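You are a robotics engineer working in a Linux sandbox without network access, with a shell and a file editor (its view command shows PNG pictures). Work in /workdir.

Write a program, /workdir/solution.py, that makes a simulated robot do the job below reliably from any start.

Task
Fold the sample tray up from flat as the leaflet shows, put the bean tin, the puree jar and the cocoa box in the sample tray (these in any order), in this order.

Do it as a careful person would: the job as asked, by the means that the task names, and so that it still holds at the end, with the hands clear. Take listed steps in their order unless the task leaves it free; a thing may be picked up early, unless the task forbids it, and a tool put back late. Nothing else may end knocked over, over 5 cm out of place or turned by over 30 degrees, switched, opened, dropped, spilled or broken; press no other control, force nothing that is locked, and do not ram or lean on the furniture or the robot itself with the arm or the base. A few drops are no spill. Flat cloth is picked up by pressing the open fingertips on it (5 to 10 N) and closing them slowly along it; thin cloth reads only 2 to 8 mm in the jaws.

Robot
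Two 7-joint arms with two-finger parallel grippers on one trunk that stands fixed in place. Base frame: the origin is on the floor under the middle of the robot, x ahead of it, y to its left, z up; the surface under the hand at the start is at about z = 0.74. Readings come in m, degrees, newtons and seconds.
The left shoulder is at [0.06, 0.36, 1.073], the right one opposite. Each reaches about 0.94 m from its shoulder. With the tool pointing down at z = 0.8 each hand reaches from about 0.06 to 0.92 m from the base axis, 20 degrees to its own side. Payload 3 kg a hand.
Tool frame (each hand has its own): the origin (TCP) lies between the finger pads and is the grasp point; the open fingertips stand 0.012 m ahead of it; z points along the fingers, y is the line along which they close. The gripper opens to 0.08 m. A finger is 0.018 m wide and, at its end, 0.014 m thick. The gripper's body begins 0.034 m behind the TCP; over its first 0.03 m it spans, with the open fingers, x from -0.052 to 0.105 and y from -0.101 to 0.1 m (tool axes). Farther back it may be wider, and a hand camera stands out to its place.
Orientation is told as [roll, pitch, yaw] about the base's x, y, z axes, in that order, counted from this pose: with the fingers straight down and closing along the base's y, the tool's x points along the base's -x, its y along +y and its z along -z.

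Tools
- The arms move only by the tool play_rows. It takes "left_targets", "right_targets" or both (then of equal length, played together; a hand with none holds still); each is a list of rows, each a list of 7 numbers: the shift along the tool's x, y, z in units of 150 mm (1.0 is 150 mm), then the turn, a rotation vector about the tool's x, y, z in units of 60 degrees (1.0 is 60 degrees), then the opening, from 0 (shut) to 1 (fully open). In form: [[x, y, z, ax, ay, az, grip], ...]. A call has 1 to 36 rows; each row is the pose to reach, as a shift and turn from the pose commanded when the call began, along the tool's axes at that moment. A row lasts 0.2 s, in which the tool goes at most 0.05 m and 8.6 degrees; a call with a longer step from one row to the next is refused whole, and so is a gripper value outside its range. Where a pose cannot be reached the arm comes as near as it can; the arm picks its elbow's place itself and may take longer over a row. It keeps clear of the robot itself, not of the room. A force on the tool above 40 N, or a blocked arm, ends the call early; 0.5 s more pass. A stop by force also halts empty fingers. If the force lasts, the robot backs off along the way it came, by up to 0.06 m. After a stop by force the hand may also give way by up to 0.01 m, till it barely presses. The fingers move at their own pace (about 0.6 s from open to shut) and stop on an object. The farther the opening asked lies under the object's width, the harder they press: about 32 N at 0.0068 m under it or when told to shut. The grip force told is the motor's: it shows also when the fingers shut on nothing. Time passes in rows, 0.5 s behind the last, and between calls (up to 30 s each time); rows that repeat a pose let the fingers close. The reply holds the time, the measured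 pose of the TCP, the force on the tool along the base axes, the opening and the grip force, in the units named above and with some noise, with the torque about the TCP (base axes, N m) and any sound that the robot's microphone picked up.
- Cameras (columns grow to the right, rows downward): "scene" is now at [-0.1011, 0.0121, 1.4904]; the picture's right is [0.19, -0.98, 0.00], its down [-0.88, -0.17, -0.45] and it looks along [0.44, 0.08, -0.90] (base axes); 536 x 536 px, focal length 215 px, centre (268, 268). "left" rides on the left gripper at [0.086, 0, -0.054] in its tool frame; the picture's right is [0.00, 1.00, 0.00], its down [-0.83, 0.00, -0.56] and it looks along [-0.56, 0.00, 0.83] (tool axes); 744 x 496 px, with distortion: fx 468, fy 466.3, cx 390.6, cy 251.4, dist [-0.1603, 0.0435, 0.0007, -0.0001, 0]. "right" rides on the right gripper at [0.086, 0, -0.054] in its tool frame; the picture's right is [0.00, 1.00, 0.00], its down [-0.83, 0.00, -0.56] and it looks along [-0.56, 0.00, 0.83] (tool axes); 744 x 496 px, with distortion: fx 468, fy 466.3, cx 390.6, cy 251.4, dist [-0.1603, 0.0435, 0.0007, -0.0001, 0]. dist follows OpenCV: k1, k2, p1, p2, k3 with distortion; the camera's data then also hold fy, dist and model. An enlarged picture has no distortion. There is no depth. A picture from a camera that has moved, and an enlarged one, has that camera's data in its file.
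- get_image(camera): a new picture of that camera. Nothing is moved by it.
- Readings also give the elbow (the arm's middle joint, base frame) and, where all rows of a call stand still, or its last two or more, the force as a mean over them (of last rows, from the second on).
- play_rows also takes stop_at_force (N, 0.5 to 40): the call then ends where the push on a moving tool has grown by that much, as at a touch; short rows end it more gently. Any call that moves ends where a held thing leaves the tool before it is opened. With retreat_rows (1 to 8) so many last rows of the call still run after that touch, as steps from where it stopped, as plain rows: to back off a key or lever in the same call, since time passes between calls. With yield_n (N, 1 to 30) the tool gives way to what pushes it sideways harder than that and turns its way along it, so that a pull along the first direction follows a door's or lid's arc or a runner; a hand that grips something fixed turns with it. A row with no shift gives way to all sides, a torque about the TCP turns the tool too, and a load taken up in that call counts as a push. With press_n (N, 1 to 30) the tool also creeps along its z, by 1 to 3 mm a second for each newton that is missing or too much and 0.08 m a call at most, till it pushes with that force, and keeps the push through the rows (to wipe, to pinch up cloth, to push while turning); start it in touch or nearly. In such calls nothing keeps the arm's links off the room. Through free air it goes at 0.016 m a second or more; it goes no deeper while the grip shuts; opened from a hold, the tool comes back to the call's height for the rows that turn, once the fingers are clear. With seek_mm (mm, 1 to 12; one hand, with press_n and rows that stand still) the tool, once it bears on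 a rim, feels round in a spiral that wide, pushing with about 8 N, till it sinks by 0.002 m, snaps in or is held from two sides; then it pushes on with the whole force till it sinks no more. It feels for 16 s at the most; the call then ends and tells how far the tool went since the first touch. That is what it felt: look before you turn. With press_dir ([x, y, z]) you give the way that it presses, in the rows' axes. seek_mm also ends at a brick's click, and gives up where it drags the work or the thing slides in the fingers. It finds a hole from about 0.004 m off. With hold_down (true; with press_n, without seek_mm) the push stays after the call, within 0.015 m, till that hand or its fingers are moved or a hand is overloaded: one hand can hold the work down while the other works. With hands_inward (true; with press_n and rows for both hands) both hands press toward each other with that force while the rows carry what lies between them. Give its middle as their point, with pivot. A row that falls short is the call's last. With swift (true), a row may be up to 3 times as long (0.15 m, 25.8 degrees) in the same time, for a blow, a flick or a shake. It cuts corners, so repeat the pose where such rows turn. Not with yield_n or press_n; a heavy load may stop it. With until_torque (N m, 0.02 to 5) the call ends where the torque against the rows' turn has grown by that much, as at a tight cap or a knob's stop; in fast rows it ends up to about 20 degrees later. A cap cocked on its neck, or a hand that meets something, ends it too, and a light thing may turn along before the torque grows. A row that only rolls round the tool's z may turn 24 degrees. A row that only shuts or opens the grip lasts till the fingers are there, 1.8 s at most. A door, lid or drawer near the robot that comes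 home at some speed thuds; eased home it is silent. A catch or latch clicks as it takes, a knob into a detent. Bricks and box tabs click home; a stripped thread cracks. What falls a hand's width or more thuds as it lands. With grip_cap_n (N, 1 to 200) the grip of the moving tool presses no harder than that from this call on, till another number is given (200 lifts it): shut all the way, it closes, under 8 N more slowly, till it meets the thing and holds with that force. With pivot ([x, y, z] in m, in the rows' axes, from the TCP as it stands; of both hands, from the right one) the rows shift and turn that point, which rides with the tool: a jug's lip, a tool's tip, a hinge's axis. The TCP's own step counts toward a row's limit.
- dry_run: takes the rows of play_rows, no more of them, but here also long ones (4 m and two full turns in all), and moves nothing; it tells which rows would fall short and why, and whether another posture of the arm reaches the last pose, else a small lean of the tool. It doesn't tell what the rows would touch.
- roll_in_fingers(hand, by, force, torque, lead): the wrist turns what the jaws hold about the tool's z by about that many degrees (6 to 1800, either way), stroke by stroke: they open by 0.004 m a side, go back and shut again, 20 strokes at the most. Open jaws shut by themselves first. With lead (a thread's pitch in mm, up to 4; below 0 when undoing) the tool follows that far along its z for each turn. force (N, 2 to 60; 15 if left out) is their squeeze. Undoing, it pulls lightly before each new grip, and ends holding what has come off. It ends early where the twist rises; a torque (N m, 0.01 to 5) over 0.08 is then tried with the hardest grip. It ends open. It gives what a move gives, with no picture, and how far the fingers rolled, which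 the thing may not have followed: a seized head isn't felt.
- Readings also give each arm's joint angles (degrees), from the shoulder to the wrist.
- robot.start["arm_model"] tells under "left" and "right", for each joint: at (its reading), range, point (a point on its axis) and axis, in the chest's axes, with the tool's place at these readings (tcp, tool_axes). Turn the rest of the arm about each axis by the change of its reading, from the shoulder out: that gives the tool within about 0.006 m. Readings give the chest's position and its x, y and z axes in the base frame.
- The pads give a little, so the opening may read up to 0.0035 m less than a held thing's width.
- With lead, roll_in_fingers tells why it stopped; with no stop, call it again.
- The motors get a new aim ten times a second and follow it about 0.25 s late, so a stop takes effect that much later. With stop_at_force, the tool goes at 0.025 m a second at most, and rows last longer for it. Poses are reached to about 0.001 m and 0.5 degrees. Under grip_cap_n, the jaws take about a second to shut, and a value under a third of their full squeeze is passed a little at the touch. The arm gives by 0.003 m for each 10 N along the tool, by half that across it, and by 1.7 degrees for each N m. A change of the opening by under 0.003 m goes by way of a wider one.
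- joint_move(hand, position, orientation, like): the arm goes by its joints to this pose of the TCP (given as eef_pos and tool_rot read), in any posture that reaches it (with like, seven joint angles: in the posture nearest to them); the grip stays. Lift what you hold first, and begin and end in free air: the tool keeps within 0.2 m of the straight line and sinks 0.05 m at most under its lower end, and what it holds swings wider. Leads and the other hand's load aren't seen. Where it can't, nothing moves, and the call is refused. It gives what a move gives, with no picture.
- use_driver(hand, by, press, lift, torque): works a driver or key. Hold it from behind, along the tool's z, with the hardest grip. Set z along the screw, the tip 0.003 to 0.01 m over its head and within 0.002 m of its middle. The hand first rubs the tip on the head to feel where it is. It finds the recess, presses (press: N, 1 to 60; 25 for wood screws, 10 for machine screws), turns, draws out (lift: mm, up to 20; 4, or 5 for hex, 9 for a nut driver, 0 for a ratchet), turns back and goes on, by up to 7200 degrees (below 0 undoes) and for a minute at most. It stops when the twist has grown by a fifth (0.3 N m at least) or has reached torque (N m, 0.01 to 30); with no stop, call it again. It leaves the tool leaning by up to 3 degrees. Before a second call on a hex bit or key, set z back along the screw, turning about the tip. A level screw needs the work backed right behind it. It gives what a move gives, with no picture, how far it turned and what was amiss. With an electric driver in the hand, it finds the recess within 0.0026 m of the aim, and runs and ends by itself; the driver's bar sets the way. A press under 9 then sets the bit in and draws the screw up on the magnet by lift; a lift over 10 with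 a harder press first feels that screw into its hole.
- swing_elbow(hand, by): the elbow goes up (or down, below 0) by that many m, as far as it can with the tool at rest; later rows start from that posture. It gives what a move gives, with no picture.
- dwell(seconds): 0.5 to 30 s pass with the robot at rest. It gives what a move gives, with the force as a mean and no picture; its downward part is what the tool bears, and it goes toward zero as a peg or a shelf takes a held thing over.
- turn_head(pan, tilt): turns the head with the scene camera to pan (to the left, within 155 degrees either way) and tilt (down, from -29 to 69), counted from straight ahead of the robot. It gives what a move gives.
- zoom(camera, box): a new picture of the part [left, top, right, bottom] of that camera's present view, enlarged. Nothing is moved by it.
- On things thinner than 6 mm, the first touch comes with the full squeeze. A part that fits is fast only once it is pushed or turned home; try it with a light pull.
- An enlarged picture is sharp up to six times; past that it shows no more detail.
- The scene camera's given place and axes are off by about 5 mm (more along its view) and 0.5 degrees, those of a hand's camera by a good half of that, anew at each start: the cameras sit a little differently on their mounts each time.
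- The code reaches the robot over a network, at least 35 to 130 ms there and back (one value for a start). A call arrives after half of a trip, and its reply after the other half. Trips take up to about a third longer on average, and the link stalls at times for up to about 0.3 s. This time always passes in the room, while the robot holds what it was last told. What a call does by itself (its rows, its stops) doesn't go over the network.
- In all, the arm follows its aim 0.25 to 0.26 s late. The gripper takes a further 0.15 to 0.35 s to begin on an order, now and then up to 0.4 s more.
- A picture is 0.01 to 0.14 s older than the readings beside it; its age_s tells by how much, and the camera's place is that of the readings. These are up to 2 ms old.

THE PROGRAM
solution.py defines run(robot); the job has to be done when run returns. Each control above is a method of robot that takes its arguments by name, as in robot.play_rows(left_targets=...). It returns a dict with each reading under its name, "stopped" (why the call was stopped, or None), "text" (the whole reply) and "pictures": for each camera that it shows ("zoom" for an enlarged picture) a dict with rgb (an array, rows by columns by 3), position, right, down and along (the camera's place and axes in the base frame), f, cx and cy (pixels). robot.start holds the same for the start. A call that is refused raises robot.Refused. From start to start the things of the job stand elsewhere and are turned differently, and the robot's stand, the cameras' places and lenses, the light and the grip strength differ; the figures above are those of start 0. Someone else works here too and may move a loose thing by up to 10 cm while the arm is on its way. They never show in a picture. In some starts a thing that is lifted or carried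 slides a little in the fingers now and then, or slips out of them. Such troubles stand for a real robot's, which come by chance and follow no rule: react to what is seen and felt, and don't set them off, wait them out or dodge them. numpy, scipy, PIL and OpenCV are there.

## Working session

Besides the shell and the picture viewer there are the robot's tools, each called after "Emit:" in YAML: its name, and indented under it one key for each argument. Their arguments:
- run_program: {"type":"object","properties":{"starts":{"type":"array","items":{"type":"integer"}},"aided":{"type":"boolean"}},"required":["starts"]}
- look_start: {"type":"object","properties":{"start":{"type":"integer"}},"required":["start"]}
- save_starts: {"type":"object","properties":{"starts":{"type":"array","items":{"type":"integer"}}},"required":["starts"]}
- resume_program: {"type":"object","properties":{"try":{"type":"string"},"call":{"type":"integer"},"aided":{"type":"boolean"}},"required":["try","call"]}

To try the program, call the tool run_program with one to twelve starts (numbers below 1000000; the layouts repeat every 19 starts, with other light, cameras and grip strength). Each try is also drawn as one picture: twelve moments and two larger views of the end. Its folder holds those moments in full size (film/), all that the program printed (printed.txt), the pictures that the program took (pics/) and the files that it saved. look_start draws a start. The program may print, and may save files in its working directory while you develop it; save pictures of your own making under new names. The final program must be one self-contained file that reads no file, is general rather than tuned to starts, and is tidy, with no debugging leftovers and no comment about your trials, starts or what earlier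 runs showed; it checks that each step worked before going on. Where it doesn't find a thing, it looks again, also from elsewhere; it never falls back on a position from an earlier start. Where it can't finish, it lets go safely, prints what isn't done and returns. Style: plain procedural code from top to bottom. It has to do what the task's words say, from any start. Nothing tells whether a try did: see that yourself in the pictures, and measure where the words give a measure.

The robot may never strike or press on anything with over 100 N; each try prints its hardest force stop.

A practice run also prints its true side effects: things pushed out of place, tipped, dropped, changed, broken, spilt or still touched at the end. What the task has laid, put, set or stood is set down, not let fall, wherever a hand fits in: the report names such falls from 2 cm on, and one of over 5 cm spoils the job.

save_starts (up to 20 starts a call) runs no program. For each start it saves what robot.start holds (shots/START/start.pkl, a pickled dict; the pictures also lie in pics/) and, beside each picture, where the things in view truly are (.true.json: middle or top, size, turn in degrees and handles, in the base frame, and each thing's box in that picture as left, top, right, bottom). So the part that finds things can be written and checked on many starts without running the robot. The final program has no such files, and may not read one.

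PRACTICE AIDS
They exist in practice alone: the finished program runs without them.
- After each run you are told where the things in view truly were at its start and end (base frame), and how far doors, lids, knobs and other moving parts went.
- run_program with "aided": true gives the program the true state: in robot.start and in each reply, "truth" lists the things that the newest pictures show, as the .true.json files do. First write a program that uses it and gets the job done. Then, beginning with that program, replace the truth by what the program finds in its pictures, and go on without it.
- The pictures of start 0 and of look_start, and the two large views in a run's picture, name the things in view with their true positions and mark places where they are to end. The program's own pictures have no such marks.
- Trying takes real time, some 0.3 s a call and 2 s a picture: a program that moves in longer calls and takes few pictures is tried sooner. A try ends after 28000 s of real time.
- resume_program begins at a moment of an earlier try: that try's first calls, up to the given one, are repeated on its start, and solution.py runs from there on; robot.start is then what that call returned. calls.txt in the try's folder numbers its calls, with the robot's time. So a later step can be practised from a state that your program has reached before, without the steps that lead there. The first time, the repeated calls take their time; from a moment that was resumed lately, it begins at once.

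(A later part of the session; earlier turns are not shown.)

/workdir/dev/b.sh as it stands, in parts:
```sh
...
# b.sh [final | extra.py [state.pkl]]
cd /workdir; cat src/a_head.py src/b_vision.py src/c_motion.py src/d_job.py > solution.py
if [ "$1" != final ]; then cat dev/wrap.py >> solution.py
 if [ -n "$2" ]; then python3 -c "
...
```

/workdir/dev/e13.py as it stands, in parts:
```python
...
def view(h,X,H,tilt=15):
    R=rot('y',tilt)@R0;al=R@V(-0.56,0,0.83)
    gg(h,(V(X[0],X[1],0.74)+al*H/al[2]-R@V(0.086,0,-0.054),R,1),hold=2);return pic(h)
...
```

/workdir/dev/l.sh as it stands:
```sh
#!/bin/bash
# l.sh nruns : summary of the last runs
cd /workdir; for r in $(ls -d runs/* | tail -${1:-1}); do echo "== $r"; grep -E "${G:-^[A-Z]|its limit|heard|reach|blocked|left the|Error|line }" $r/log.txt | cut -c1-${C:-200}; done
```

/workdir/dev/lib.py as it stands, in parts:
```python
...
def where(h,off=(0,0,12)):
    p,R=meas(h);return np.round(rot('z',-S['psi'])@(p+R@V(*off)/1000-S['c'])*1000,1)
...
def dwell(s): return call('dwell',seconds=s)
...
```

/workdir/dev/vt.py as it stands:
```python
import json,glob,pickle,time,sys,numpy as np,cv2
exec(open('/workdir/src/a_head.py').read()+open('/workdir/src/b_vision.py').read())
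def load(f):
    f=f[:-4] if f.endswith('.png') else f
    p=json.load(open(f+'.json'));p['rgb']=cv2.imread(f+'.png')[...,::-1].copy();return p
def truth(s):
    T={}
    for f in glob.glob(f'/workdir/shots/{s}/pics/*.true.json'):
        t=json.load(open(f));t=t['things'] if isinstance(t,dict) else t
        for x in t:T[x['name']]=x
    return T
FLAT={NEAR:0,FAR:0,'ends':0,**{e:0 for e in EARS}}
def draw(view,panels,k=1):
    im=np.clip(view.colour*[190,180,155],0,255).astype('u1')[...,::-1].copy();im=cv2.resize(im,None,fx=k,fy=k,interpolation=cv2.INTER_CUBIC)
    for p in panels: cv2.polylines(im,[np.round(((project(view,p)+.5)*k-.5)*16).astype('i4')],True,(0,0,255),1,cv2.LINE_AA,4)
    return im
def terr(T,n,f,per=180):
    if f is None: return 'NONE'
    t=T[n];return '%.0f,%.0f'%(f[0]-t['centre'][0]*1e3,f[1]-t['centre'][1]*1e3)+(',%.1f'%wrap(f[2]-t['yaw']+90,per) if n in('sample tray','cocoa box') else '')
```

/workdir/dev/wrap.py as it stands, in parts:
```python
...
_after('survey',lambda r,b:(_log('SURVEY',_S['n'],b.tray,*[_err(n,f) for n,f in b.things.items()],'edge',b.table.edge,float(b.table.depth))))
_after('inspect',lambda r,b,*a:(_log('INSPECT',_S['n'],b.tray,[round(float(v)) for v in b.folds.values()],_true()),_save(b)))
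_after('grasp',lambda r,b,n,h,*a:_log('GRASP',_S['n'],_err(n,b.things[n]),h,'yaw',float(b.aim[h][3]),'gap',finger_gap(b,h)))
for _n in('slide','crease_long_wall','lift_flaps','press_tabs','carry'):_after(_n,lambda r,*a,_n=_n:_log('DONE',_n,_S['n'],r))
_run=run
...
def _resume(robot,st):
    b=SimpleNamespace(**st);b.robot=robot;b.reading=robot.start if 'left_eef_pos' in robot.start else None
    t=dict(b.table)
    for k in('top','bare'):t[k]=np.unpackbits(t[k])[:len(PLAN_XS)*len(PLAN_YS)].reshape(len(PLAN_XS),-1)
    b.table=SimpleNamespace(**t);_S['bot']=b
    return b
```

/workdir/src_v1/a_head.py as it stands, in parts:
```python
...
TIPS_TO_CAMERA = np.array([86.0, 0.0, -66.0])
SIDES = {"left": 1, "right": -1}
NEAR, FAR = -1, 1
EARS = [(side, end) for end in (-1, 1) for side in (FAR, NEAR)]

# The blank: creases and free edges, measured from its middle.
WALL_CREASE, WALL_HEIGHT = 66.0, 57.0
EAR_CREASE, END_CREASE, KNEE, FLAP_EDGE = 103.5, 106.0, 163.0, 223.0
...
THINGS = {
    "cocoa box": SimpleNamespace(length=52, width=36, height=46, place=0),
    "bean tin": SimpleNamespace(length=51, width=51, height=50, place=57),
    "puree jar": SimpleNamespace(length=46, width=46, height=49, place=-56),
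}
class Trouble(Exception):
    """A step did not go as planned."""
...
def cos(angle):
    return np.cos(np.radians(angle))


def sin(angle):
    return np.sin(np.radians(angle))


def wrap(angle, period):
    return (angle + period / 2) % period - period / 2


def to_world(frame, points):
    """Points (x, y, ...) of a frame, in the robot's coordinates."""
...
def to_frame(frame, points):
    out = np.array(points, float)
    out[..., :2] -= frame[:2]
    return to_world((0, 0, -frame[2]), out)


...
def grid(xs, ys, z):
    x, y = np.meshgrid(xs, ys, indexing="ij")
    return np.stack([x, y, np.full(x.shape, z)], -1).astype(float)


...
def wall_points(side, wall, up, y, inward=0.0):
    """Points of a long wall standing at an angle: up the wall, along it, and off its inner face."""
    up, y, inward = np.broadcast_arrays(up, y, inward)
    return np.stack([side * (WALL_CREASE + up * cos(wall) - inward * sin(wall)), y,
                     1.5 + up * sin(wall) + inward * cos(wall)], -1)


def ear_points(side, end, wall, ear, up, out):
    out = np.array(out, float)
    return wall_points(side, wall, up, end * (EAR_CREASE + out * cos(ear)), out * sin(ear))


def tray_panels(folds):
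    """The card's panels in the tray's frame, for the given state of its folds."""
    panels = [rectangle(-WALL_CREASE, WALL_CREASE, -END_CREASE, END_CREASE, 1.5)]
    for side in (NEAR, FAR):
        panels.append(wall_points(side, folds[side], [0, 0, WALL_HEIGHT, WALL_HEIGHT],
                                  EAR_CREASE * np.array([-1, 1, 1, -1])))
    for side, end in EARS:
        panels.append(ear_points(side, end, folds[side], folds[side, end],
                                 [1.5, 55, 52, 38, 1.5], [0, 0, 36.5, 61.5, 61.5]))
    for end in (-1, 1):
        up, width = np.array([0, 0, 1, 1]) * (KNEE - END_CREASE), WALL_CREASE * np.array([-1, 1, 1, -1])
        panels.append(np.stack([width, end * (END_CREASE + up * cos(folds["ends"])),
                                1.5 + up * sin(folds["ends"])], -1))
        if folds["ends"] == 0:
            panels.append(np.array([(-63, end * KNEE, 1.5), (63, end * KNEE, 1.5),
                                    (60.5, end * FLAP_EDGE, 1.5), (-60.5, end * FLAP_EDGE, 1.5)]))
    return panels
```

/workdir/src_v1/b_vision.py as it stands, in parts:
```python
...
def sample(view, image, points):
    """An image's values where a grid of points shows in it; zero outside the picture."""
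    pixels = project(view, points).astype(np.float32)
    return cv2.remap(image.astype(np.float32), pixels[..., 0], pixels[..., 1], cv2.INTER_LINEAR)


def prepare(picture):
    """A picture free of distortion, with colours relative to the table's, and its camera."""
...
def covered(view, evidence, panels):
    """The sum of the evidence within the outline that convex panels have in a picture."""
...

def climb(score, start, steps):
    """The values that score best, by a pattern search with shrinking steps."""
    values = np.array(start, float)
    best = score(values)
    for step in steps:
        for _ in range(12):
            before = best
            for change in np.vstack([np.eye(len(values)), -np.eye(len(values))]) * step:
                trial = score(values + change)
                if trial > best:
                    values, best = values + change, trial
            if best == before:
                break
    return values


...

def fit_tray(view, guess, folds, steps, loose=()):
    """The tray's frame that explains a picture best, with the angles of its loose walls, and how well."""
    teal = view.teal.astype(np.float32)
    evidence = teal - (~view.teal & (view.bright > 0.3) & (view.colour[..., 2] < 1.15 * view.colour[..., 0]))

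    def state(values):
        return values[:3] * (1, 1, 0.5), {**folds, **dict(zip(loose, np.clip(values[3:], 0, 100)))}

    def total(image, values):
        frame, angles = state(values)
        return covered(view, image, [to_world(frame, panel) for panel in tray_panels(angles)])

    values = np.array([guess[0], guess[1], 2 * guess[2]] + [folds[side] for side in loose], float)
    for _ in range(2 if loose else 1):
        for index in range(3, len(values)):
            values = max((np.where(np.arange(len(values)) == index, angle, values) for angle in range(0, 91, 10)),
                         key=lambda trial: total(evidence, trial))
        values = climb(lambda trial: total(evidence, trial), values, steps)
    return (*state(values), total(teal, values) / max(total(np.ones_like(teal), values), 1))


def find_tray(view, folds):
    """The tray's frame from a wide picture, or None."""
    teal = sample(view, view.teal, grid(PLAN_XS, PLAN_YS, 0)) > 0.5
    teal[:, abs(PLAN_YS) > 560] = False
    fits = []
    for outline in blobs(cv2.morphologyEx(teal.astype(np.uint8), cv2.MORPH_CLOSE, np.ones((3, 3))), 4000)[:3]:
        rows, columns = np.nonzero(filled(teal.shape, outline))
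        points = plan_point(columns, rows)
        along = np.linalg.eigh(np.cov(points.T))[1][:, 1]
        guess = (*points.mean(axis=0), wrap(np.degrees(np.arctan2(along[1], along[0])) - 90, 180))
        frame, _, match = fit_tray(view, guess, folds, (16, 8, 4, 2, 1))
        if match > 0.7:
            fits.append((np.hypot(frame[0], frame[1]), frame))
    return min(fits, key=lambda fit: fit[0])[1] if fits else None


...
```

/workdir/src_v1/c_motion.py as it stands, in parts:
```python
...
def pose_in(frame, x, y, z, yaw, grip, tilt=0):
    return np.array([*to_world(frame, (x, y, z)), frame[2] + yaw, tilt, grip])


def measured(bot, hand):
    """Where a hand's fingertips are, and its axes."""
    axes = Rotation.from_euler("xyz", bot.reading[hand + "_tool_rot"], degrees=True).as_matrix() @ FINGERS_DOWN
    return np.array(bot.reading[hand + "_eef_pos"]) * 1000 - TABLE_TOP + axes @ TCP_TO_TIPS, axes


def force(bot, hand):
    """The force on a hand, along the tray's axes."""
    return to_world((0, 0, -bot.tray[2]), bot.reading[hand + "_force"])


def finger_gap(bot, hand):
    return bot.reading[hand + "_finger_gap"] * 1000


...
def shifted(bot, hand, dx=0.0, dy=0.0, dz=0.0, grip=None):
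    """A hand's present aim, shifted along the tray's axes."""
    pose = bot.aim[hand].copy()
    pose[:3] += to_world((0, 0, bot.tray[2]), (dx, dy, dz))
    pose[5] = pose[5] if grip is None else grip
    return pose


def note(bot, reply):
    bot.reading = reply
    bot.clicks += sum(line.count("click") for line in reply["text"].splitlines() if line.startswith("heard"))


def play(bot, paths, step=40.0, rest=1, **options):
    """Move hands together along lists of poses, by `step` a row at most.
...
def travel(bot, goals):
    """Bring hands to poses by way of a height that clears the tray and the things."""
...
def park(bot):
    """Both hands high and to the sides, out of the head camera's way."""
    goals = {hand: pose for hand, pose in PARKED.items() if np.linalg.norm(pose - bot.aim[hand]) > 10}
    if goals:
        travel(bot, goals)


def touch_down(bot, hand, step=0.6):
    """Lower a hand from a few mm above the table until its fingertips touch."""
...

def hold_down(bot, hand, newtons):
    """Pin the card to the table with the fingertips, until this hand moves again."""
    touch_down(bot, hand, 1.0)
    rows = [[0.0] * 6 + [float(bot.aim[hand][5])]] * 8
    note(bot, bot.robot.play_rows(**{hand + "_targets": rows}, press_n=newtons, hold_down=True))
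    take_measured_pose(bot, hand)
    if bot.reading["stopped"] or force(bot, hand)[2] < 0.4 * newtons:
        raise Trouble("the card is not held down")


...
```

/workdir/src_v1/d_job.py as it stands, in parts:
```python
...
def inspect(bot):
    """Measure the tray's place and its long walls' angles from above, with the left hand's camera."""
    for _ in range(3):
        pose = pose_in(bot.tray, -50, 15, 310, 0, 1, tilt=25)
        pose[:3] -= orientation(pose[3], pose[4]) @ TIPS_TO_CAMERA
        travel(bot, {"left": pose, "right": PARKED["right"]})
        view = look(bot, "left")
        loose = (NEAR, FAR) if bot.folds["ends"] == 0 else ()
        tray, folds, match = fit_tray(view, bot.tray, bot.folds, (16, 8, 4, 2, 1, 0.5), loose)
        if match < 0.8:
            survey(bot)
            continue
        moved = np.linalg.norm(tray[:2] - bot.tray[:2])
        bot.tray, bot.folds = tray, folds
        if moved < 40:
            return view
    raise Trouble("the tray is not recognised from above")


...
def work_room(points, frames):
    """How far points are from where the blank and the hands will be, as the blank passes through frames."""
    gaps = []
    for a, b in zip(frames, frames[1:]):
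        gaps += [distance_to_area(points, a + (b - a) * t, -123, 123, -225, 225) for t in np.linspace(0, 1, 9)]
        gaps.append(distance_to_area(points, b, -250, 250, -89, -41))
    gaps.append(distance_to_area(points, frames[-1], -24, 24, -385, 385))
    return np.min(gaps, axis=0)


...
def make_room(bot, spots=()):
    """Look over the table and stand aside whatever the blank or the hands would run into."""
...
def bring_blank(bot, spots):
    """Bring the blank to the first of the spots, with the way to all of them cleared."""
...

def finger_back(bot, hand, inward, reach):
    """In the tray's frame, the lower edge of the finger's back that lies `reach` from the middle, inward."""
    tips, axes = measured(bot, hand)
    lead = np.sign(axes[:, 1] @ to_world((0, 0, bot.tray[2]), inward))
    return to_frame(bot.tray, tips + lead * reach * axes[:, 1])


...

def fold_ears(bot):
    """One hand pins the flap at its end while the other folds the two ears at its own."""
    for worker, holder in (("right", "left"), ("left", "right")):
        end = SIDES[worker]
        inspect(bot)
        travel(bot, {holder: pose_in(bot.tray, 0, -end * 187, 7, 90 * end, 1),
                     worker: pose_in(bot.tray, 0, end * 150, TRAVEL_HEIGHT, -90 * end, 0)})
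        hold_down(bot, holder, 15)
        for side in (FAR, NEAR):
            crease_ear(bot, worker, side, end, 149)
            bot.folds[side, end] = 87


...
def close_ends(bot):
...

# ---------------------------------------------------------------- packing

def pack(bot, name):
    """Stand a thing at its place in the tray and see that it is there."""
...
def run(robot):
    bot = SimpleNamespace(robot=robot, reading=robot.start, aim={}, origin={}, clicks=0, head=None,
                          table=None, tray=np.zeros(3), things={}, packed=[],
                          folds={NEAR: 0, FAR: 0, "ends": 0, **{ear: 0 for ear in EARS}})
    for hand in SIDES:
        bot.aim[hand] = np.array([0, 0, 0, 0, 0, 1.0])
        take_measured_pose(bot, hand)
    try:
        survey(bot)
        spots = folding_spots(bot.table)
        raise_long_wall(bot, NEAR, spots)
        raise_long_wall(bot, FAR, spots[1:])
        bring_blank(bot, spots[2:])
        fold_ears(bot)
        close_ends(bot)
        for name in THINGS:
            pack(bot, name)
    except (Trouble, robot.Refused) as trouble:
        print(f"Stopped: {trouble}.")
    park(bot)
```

```bash
cd /workdir; python3 - <<'E'
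import re
p='src/a_head.py';s=open(p).read()
s=s.replace('''EARS = [(side, end) for end in (-1, 1) for side in (FAR, NEAR)]
''','''ENDS = (-1, 1)
EARS = [(side, end) for end in ENDS for side in (FAR, NEAR)]
# The angle of every crease: the long walls, the ears, and each end's outer and inner wall.
FLAT = dict.fromkeys([NEAR, FAR, *EARS, *((wall, end) for wall in ("outer", "inner") for end in ENDS)], 0)
''')
a=s.index('    for end in (-1, 1):\n        up, width')
s=s[:a]+'''    for end in ENDS:
        outer, inner = folds["outer", end], folds["outer", end] + folds["inner", end]
        foot = np.array([0, end * END_CREASE, 1.5])
        knee = foot + (KNEE - END_CREASE) * np.array([0, end * cos(outer), sin(outer)])
        edge = knee + (FLAP_EDGE - KNEE) * np.array([0, end * cos(inner), sin(inner)])
        across = np.array([[1, 0, 0], [-1, 0, 0]])
        panels.append(np.vstack([foot + WALL_CREASE * across, knee - WALL_CREASE * across]))
        panels.append(np.vstack([knee + 63 * across, edge - 60.5 * across]))
    return panels


def tray_lines(folds):
    """Points on the thin pale lines seen from above: the slots and the cut edges of standing panels."""
    open_ends = [end for end in ENDS if folds["outer", end] < 80]
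    lines = [grid(side * np.arange(22, 49, 2), [end * 100.3], 1.5)[:, 0] for side in (NEAR, FAR) for end in open_ends]
    out = np.arange(2, 61, 2)
    for side in (NEAR, FAR):
        if folds[side] > 45:
            lines.append(wall_points(side, folds[side], WALL_HEIGHT, np.arange(-100, 101, 2)))
            lines += [ear_points(side, end, folds[side], folds[side, end],
                                 np.interp(out, [0, 36.5, 61.5], [55, 52, 38]), out) for end in open_ends]
    return np.vstack(lines)
'''
open(p,'w').write(s)
p='src/b_vision.py';s=open(p).read()
s=s.replace('''def climb(score, start, steps):
    """The values that score best, by a pattern search with shrinking steps."""
    values = np.array(start, float)
''','''def climb(score, start, steps, moves=None):
    """The values that score best, by a pattern search with shrinking steps."""
    values = np.array(start, float)
    moves = np.eye(len(values)) if moves is None else moves
''').replace("np.vstack([np.eye(len(values)), -np.eye(len(values))]) * step","np.vstack([moves, -moves]) * step")
s=s.replace("cv2.remap(image.astype(np.float32),","cv2.remap(np.asarray(image, np.float32),")
a=s.index('def fit_tray');b=s.index('def find_tray')
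s=s[:a]+'''def fit_tray(view, guess, folds, loose=(), close=False):
    """The tray's frame and the angles of its loose creases that explain a picture best, and how well."""
    teal = view.teal.astype(np.float32)
    evidence = teal - (~view.teal & (view.bright > 0.3) & (view.colour[..., 2] < 1.15 * view.colour[..., 0]))
    ridges = cv2.morphologyEx(view.colour[..., 0] - view.colour[..., 2], cv2.MORPH_TOPHAT, np.ones((9, 9)))
    ridges = cv2.GaussianBlur(np.clip(ridges / 0.15 - 0.15, 0, 1), (0, 0), 1.5)

    def state(values):
        return values[:3] * (1, 1, 0.5), {**folds, **dict(zip(loose, np.maximum(values[3:], 0)))}

    def total(image, values):
        frame, angles = state(values)
        return covered(view, image, [to_world(frame, panel) for panel in tray_panels(angles)])

    def score(values):
        frame, angles = state(values)
        lines = sample(view, ridges, to_world(frame, tray_lines(angles))[None]).sum() if close else 0
        return total(evidence, values) + 25 * lines

    values = np.array([guess[0], guess[1], 2 * guess[2]] + [folds[crease] for crease in loose], float)
    moves = np.eye(len(values))
    values = climb(score, values, (16, 8, 4, 2, 1), moves[:3])
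    # The base may also shift under its walls while their tops stay where they are.
    shear = np.array([1, 0, 0] + [crease if crease in (NEAR, FAR) else 0 for crease in loose])
    for _ in range(2 if loose else 0):
        for move in moves[3:]:
            values = max([values] + [np.where(move, angle, values) for angle in range(0, 125, 4)], key=score)
        values = max((values + shear * shift for shift in range(-12, 13, 2)), key=score)
        values = climb(score, values, (2, 1, 0.5), np.vstack([moves, shear]))
    return (*state(values), total(teal, values) / max(total(np.ones_like(teal), values), 1))


'''+s[b:]
s=s.replace("fit_tray(view, guess, folds, (16, 8, 4, 2, 1))","fit_tray(view, guess, folds)")
open(p,'w').write(s)
E
sed -i '/^FLAT=/d' dev/vt.py
cat > /tmp/t2.py <<'E'
exec(open('/workdir/dev/vt.py').read())
ims=[]
T={'102':'420 0 -1','133':'425 -1 0 86','170':'424 -2 -1 86 86','194':'435 6 3 76 82 86 94','231':'441 4 1 78 83 86 94 83 96'}
for n,t in T.items():
  v=prepare(load(f'/workdir/runs/041_start19/pics/{n}_left'))
  for g in([430,0,0],[410,20,-5]):
    t0=time.time()
    loose=[NEAR,FAR]+(EARS if n>'150' else [])
    fo=dict(FLAT)
    if n>'150':fo[NEAR]=fo[FAR]=86
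    fr,fo,m=fit_tray(v,np.array(g,float),fo,loose,True)
    print(n,fr.round(1),[round(float(fo[k])) for k in loose],round(m,2),'|',t,'%.1fs'%(time.time()-t0))
  ims.append(draw(v,[to_world(fr,p) for p in tray_panels(fo)])[80:420,30:720])
cv2.imwrite('/tmp/a.png',np.vstack([np.hstack(ims[1:3]),np.hstack(ims[3:])]))
E
python3 /tmp/t2.py
```

```text
102 [424.   0.  -1.] [0, 0] 0.94 | 420 0 -1 0.2s
102 [424.   0.  -1.] [0, 0] 0.94 | 420 0 -1 0.2s
133 [427.  -1.   0.] [88, 0] 0.93 | 425 -1 0 86 0.3s
133 [427.  -1.   0.] [88, 0] 0.93 | 425 -1 0 86 0.3s
170 [427.   -1.5  -0.8] [86, 88, 0, 0, 0, 0] 0.93 | 424 -2 -1 86 86 0.5s
170 [427.   -1.5  -0.8] [86, 88, 0, 0, 0, 0] 0.93 | 424 -2 -1 86 86 0.6s
194 [438.5   5.5   2.5] [76, 85, 87, 96, 0, 0] 0.93 | 435 6 3 76 82 86 94 0.6s
194 [438.5   5.5   2.5] [76, 85, 87, 96, 0, 0] 0.93 | 435 6 3 76 82 86 94 0.6s
231 [445.   4.   1.] [79, 86, 87, 96, 84, 98] 0.92 | 441 4 1 78 83 86 94 83 96 0.6s
231 [445.   4.   1.] [79, 86, 87, 96, 84, 98] 0.92 | 441 4 1 78 83 86 94 83 96 0.6s
```

View /tmp/a.png

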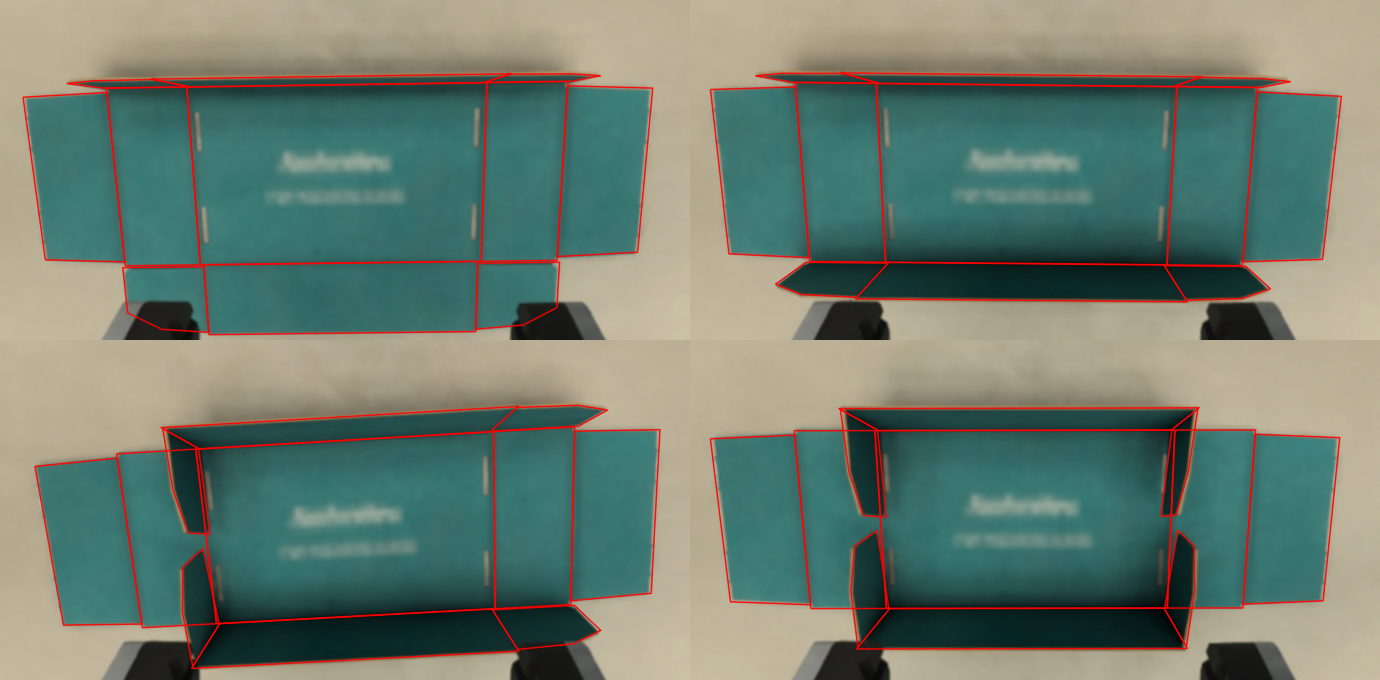

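```bash
cd /workdir; python3 - <<'E'
p='src/d_job.py';s=open(p).read()
s=s.replace('''    """Measure the tray's place and its long walls' angles from above, with the left hand's camera."""''','''    """Measure the tray's place and the angles of its loose creases from above, with the left hand's camera."""''')
s=s.replace('''        loose = (NEAR, FAR) if bot.folds["ends"] == 0 else ()
        tray, folds, match = fit_tray(view, bot.tray, bot.folds, (16, 8, 4, 2, 1, 0.5), loose)
''','''        tray, folds, match = fit_tray(view, bot.tray, bot.folds, list(bot.loose), close=True)
''')
s=s.replace("-24, 24, -385, 385","-24, 24, -350, 350")
a=s.index('def finger_back');b=s.index('# ---------------------------------------------------------------- packing')
s=s[:a]+'''def pinch_end(bot, hand):
    """With the fingers astride its end wall, shut a hand lightly. True if both leaves of the wall are in it."""
    play(bot, {hand: [end_pose(bot, hand, 103.7, 17, 0.15)]}, 4, 3)
    play(bot, {hand: [end_pose(bot, hand, 103.7, 16, 0)]}, rest=8, grip_cap_n=5)
    return finger_gap(bot, hand) > 4.5


def let_go_of_end(bot, hand):
    play(bot, {hand: [shifted(bot, hand, grip=0.55)]}, rest=5, grip_cap_n=25)
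    play(bot, {hand: [shifted(bot, hand, dz=50)]}, 12, 0)


def end_pose(bot, hand, y, z, grip):
    """A pose on the tray's axis at a hand's own end, with the fingers closing along the tray."""
    return pose_in(bot.tray, 0, SIDES[hand] * y, z, 0, grip)


def over_hold(bot, hand):
    """Where a hand waits before it holds the tray."""
    return end_pose(bot, hand, 103.7, 65, 0.55) if hand in bot.locked else end_pose(bot, hand, 108, 7, 1)


def hold_tray(bot, hand):
    """Hold the tray down at a hand's own end: by the end wall if that is locked, else by the flat card."""
    if hand in bot.locked:
        if play(bot, {hand: [end_pose(bot, hand, 103.7, 20, 0.55)]}, 5, 0, stop_at_force=5) or not pinch_end(bot, hand):
            raise Trouble("the end wall is not in the fingers")
        play(bot, {hand: [shifted(bot, hand)]}, rest=3, grip_cap_n=20)
    else:
        touch_down(bot, hand, 1.0)
    bear_down(bot, hand, 15 if hand in bot.locked else 22)


def let_go(bot):
    """Open a hand that holds an end wall, so that lifting it leaves the tray standing."""
    for hand in SIDES:
        if hand in bot.locked and bot.aim[hand][2] < 25 and finger_gap(bot, hand) < 20:
            let_go_of_end(bot, hand)


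def finger_back(bot, hand, inward):
    """In the tray's frame, the lower edge of the shut fingers' side that faces inward."""
    tips, axes = measured(bot, hand)
    lead = np.sign(axes[:, 1] @ to_world((0, 0, bot.tray[2]), inward))
    return to_frame(bot.tray, tips + lead * FINGER * axes[:, 1])


def meet_edge(bot, hand, inward, ground):
    """Creep along the table until the fingers bear on the card's edge."""
    for _ in range(36):
        height = finger_back(bot, hand, inward)[2] - ground
        dx, dy, _ = inward * 0.6 * (height < 1)
        dz = 0.3 * (force(bot, hand)[2] > 1.5) - 0.4 * (height > 0.6)
        play(bot, {hand: [shifted(bot, hand, dx, dy, dz)]}, rest=2)
        push = -force(bot, hand) @ inward - 0.8 * max(force(bot, hand)[2], 0)
        if push > 3 and finger_back(bot, hand, inward)[2] < ground + 0.8:
            return
    raise Trouble("the fingers did not meet the card's edge")


def lift_panel(bot, hand, holder, inward, edge):
    """From just off a flat panel's edge, pin the tray and push the edge up until the panel stands upright."""
    touch_down(bot, hand)
    ground = finger_back(bot, hand, inward)[2]
    play(bot, {hand: [shifted(bot, hand, dz=1.5)]}, rest=3)
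    hold_tray(bot, holder)
    spare = -finger_back(bot, hand, inward) @ inward - edge - 4
    play(bot, {hand: [shifted(bot, hand, *inward * spare)]}, 2, 0)
    meet_edge(bot, hand, inward, ground)
    error = np.clip(finger_back(bot, hand, inward) @ inward + edge, -5, 5)
    bot.tray = np.array([*to_world(bot.tray, inward[:2] * error), bot.tray[2]])
    path = []
    for angle in (*np.arange(1, 10, 1.5), *np.arange(11, 84, 3)):
        # The shrinking radius takes the fingers under the panel.
        radius = np.interp(angle, [0, 15, 45, 60, 75, 90], [57, 55, 53.5, 51, 47, 45])
        path.append(shifted(bot, hand, *inward[:2] * (57 - radius * cos(angle)), radius * sin(angle)))
    play(bot, {hand: path}, rest=2)


def crease_long_wall(bot, side, peak):
    """While the left hand pins the base, the right lifts a long wall and bends it well past upright."""
    def finger(x, z):
        return pose_in(bot.tray, side * (x + FINGER), -65, z, 90, 0)

    def arc(start, stop):
        return [finger(67 + 45 * cos(angle), 1 + 45 * sin(angle)) for angle in np.linspace(start, stop, 12)]

    edge, flat = WALL_CREASE + WALL_HEIGHT, bot.folds[side] < 25
    travel(bot, {"left": over_hold(bot, "left"), "right": finger(edge + 11, 6 if flat else 12)})
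    if flat:
        lift_panel(bot, "right", "left", np.array([-side, 0, 0]), edge)
    else:
        hold_tray(bot, "left")
        play(bot, {"right": arc(20, 85)}, 6, 0)
    play(bot, {"right": arc(90, peak)}, rest=0)
    note(bot, bot.robot.dwell(seconds=12))
    play(bot, {"right": arc(peak, 65)}, rest=0)


def raise_long_wall(bot, side, spots):
    peak = 148
    for attempt in range(7):
        bring_blank(bot, spots)
        inspect(bot)
        if attempt and bot.folds[side] > 55:
            peak = min(peak + 87 - bot.folds[side], 160)
        try:
            crease_long_wall(bot, side, peak)
        except Trouble as trouble:
            print(f"Raising a long wall: {trouble}.")
        inspect(bot)
        if bot.folds[side] > 80:
            return
    raise Trouble("a long wall does not stay up")


def crease_ear(bot, hand, side, peak):
    """Push an ear round its crease with the shut fingers, well past square."""
    end = SIDES[hand]

    def finger(angle, z=36):
        x = WALL_CREASE + 0.5 - 40 * sin(angle) + cos(angle) + FINGER * np.clip(5 * cos(angle), -1, 1)
        y = EAR_CREASE + 40 * cos(angle) + sin(angle) + 9 * np.clip(5 * sin(angle), -1, 1)
        return pose_in(bot.tray, side * x, end * y, z, -90 * end, 0)

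    travel(bot, {hand: finger(-28)})
    play(bot, {hand: [finger(angle) for angle in np.linspace(-20, peak, 34)]}, 8, 0)
    note(bot, bot.robot.dwell(seconds=12))
    play(bot, {hand: [finger(angle) for angle in np.linspace(peak, 70, 10)] + [finger(70, 85)]}, rest=0)


def fold_ears(bot, hand, holder):
    """Fold the two ears at a hand's end until both stay square."""
    end = SIDES[hand]
    peaks = {FAR: 150, NEAR: 150}
    bot.loose += [(side, end) for side in peaks]
    for _ in range(6):
        inspect(bot)
        sides = [side for side in peaks if bot.folds[side, end] < 82]
        if not sides:
            return
        try:
            travel(bot, {holder: over_hold(bot, holder), hand: pose_in(bot.tray, 0, end * 150, 120, -90 * end, 0)})
            hold_tray(bot, holder)
            for side in sides:
                if bot.folds[side, end] > 60:
                    peaks[side] = min(peaks[side] + 90 - bot.folds[side, end], 165)
                crease_ear(bot, hand, side, peaks[side])
        except Trouble as trouble:
            print(f"Folding an ear: {trouble}.")
        let_go(bot)
    raise Trouble("an ear does not stay folded")


def roll_end(bot, hand, holder):
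    """Lift an end's inner wall, push the outer wall up with it, and roll it over the ears between the fingers."""
    def finger(y, z, grip):
        return end_pose(bot, hand, y + FINGER + 40 * grip, z, grip)

    end = SIDES[hand]
    flat = bot.folds["outer", end] + bot.folds["inner", end] < 25
    travel(bot, {holder: over_hold(bot, holder), hand: finger(FLAP_EDGE + 11, 6 if flat else 12, 0)})
    if flat:
        lift_panel(bot, hand, holder, np.array([0, -end, 0]), FLAP_EDGE)
    else:
        hold_tray(bot, holder)
        play(bot, {hand: [finger(166 + 42 * cos(angle), 42 * sin(angle), 0) for angle in range(20, 81, 5)]}, 5, 0)
    play(bot, {hand: [finger(173, 40, grip) for grip in np.linspace(0, 1, 15)]}, rest=3)
    arc = [finger(END_CREASE + 77 * cos(angle), 1.5 + 77 * sin(angle), 1) for angle in range(33, 130, 3)]
    play(bot, {hand: arc + [finger(52, 55, 1), finger(50, 35, 1)]}, 5, 0)
    closing = zip((30, 26, 23, 20, 19, 18, 18), (0.9, 0.8, 0.68, 0.55, 0.42, 0.3, 0.22))
    play(bot, {hand: [end_pose(bot, hand, 104, z, grip) for z, grip in closing]}, rest=0)


def press_tabs(bot, hand):
    """Pinch the end wall lightly and press its top down with the palm until both tabs click."""
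    bot.clicks = 0
    for inset in (0.0, 0.8, -0.5):
        if not pinch_end(bot, hand):
            raise Trouble("the end wall is not between the fingers")
        height = 13.0
        for count in range(14):
            play(bot, {hand: [end_pose(bot, hand, max(103.5 - 0.25 * count, 103) - inset, height, 0)]}, 0.5, 2)
            if bot.clicks >= 2:
                return
            height -= np.clip((26 - force(bot, hand)[2]) / 8, -1, 1.6)
    raise Trouble("the tabs did not click")


def close_end(bot, hand, holder):
    """Fold the ears and the double wall at a hand's end, and lock the wall's tabs in their slots."""
    end = SIDES[hand]
    walls = [("outer", end), ("inner", end)]
    for attempt in range(6):
        make_room(bot)
        if attempt == 0:
            fold_ears(bot, hand, holder)
        else:
            inspect(bot)
        try:
            roll_end(bot, hand, holder)
            press_tabs(bot, hand)
            bot.locked.append(hand)
        except Trouble as trouble:
            print(f"Closing an end: {trouble}.")
            play(bot, {hand: [shifted(bot, hand, grip=1)]}, rest=5, grip_cap_n=25)
        let_go(bot)
        bot.loose = [crease for crease in bot.loose if crease in (NEAR, FAR)]
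        if hand in bot.locked:
            bot.folds.update({walls[0]: 90, walls[1]: 180, (NEAR, end): 90, (FAR, end): 90})
            return
        bot.loose += walls
    raise Trouble("an end wall could not be locked")


'''+s[b:]
s=s.replace('''table=None, tray=np.zeros(3), things={}, packed=[],
                          folds={NEAR: 0, FAR: 0, "ends": 0, **{ear: 0 for ear in EARS}})''','''table=None, tray=np.zeros(3), folds=dict(FLAT), loose=[NEAR, FAR], locked=[],
                          things={}, packed=[])''')
s=s.replace('''        fold_ears(bot)
        close_ends(bot)
''','''        close_end(bot, "right", "left")
        close_end(bot, "left", "right")
''')
open(p,'w').write(s)
p='src/c_motion.py';s=open(p).read()
s=s.replace('''def hold_down(bot, hand, newtons):
    """Pin the card to the table with the fingertips, until this hand moves again."""
    touch_down(bot, hand, 1.0)
''','''def bear_down(bot, hand, newtons):
    """Press a hand down on what it touches, until this hand moves again."""
''')
open(p,'w').write(s)
p='src/a_head.py';s=open(p).read()
s=s.replace('SIDES = {"left"','FINGER = 14.0\nSIDES = {"left"')
open(p,'w').write(s)
p='dev/wrap.py';s=open(p).read()
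s=s.replace("'lift_flaps','press_tabs'","'roll_end','press_tabs'").replace("[round(float(v)) for v in b.folds.values()]","[round(float(b.folds[k])) for k in b.loose]")
open(p,'w').write(s)
E
cat > dev/r1.py <<'E'
def main(robot):
    bot=_resume(robot,STATE)
    bot.folds={**FLAT,NEAR:86,FAR:86};bot.loose=[NEAR,FAR];bot.locked=[]
    try:
        close_end(bot,"right","left")
        close_end(bot,"left","right")
        for name in THINGS: pack(bot,name)
    except Trouble as e: print(e)
    park(bot)
E
dev/b.sh dev/r1.py runs/041_start19/state148.pkl; sed -i "s/\${G:-[^}]*}/\${G:-^[A-Z]|its limit|heard|blocked|out of reach|left the|Error|line [0-9]}/" dev/l.sh
```

```text
(no output)
```

Emit:
resume_program:
  try: "041_start19"
  call: 147
  aided: true

```text
start 19: the program ran to its end; ended at 795 s after 197 calls; force stops 2, the hardest at 40 N; side effects: none; picture: runs/042_start19/film.png
truly, at the start (base frame, m): sample tray middle [0.496, 0.041, 0.741], turned 84.0 degrees; bean tin middle [0.476, 0.354, 0.765], turned 27.0 degrees; sample tray inside top [0.492, 0.041, 0.742], turned 84.0 degrees; puree jar middle [0.576, -0.257, 0.764], turned 158.0 degrees; cocoa box middle [0.36, -0.274, 0.763], turned -75.0 degrees; sample tray left inner wall middle [0.474, -0.154, 0.741], turned to 0.0 degrees (shut 90.0, open 0.0); sample tray left wall top middle [0.478, -0.123, 0.741], turned to 0.0 degrees (shut 90.0, open 0.0); sample tray right inner wall middle [0.517, 0.235, 0.741], turned to 0.0 degrees (shut 90.0, open 0.0); sample tray left outer wall middle [0.481, -0.093, 0.741], turned to 0.0 degrees (shut 90.0, open 0.0); sample tray right wall top middle [0.514, 0.205, 0.741], turned to 0.0 degrees (shut 90.0, open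 0.0); sample tray right front ear middle [0.602, 0.163, 0.741], turned to 0.0 degrees (shut 90.0, open 0.0); sample tray right outer wall middle [0.51, 0.175, 0.741], turned to 0.0 degrees (shut 90.0, open 0.0); sample tray left front ear middle [0.574, -0.101, 0.741], turned to 0.0 degrees (shut 90.0, open 0.0); sample tray left back ear middle [0.389, -0.081, 0.741], turned to 0.0 degrees (shut 90.0, open 0.0); sample tray right back ear middle [0.418, 0.183, 0.741], turned to 0.0 degrees (shut 90.0, open 0.0); sample tray front wall middle [0.59, 0.031, 0.741], turned to 0.0 degrees (shut 90.0, open 0.0)
truly, at the end (base frame, m): sample tray middle [0.451, 0.019, 0.741], turned 99.0 degrees; bean tin middle [0.445, 0.079, 0.767], turned -54.0 degrees; sample tray inside top [0.447, 0.018, 0.742], turned 99.0 degrees; puree jar middle [0.595, -0.35, 0.764], turned 158.0 degrees; cocoa box middle [0.453, 0.019, 0.765], turned 9.0 degrees
truly, parts that move: sample tray left inner wall turns from 90 (shut) to 0 (open) degrees: 0 at the start, 0 to 129.8 on the way, 89.6 at the end; sample tray left wall top turns from 90 (shut) to 0 (open) degrees: 0 at the start, 0 to 90.9 on the way, 89.7 at the end; sample tray right inner wall turns from 90 (shut) to 0 (open) degrees: 0 at the start, 0 to 132.3 on the way, 92.3 at the end; sample tray left outer wall turns from 90 (shut) to 0 (open) degrees: 0 at the start, 0 to 90.5 on the way, 89.5 at the end; sample tray right wall top turns from 90 (shut) to 0 (open) degrees: 0 at the start, 0 to 88.2 on the way, 86.9 at the end; sample tray right front ear turns from 90 (shut) to 0 (open) degrees: 0 at the start, -14.2 to 145.7 on the way, 89.5 at the end; sample tray right outer wall turns from 90 (shut) to 0 (open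) degrees: 0 at the start, -0.1 to 90.5 on the way, 89.5 at the end; sample tray left front ear turns from 90 (shut) to 0 (open) degrees: 0 at the start, -14.2 to 149 on the way, 89.5 at the end
the tray is not found
```

```bash
cd /workdir; ls runs | tail -3; cat runs/042_start19/printed.txt; dev/l.sh
```

```text
040_start13
041_start19
042_start19
the tray is not found
== runs/042_start19
SURVEY 5 [420.7 0.2 -0.7] box [501 -336 16] e-5,5,1 tin [474 442 0] e-2,2 jar [591 -347 0] e-4,3 edge [246.6 0.0 -0.2] 429.7
INSPECT 7 [426.7 -1.8 -0.7] [86 88 0 0] TRUE [424 -2 -1.0] bw=86 fw=86
INSPECT 21 [448.7 18.2 9.5] [86 84 90 6] TRUE [445 19 10.0] bw=86 fw=82 lbe=6 lfe=89
INSPECT 31 [449.2 18.7 9.5] [84 84 90 86] TRUE [446 18 10.0] bw=83 fw=82 lbe=85 lfe=89
DONE roll_end 54 None
#68 press_tabs<close_end r [0.6 -105.1 12.8] F [-4.2 -6.3 21.9] g6.7 heard: click click t492
DONE press_tabs 68 None
SURVEY 76 [443.8 21.9 9.4] box [501 -336 16] e-5,5,1 tin [474 442 0] e-2,2 jar [591 -347 0] e-4,3 edge [246.6 0.0 -0.2] 429.7
GRASP 81 box [509 -341 16] e3,1,0 right yaw 15.5 gap 51.1
DONE carry 85 None
SURVEY 90 [443.8 22.0 9.4] box [492 -396 18] e-5,6,2 tin [474 442 0] e-2,2 jar [591 -347 0] e-4,3 edge [246.6 0.0 -0.2] 429.7
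INSPECT 92 [449.8 19.0 9.4] [86 88 0 0] TRUE [447 18 10.0] bw=85 fw=85 lbe=90 lfe=90 liw=93 low=90 lwt=86
INSPECT 111 [453.8 19.0 8.9] [84 88 88 90] TRUE [449 19 9.0] bw=85 fw=85 lbe=90 lfe=90 liw=91 low=90 lwt=88 rbe=88 rfe=86
DONE roll_end 137 None
#146 press_tabs<close_end l [0.3 103.9 12.7] F [0.2 5.8 17.9] g6.7 heard: click click t686
DONE press_tabs 146 None
SURVEY 156 [447.7 21.0 8.9] box [491 -396 16] e-6,6,0 tin [474 442 0] e-2,2 jar [591 -347 0] e-4,3 edge [246.6 0.0 -0.2] 429.7
INSPECT 158 [454.7 19.5 8.6] [86 90] TRUE [451 19 9.0] bw=85 fw=85 lbe=90 lfe=90 liw=90 low=90 lwt=90 rbe=90 rfe=90 riw=92 row=90 rwt=87
GRASP 164 box [500 -401 16] e3,-0,-0 right yaw 15.5 gap 50.8
DONE carry 169 None
INSPECT 171 [454.7 19.5 8.6] [86 88] TRUE [451 19 9.0] bw=85 fw=85 lbe=90 lfe=90 liw=90 low=90 lwt=90 rbe=90 rfe=90 riw=92 row=90 rwt=87
SURVEY 176 [448.0 19.7 8.8] tin [474 442 0] e-2,2 jar [591 -347 0] e-4,3 edge [246.6 0.0 -0.2] 429.7
INSPECT 178 [455.0 19.2 8.8] [86 88] TRUE [451 19 9.0] bw=85 fw=85 lbe=90 lfe=90 liw=90 low=90 lwt=90 rbe=90 rfe=90 riw=92 row=90 rwt=87
GRASP 184 tin [480 440 0] e4,-1 left yaw 0.0 gap 50.2
DONE carry 189 None
INSPECT 191 [455.0 19.2 8.6] [86 88] TRUE [451 19 9.0] bw=85 fw=85 lbe=90 lfe=90 liw=90 low=90 lwt=90 rbe=90 rfe=90 riw=92 row=90 rwt=87
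RAISE survey the tray is not found
END 197 cpu 10.7
```

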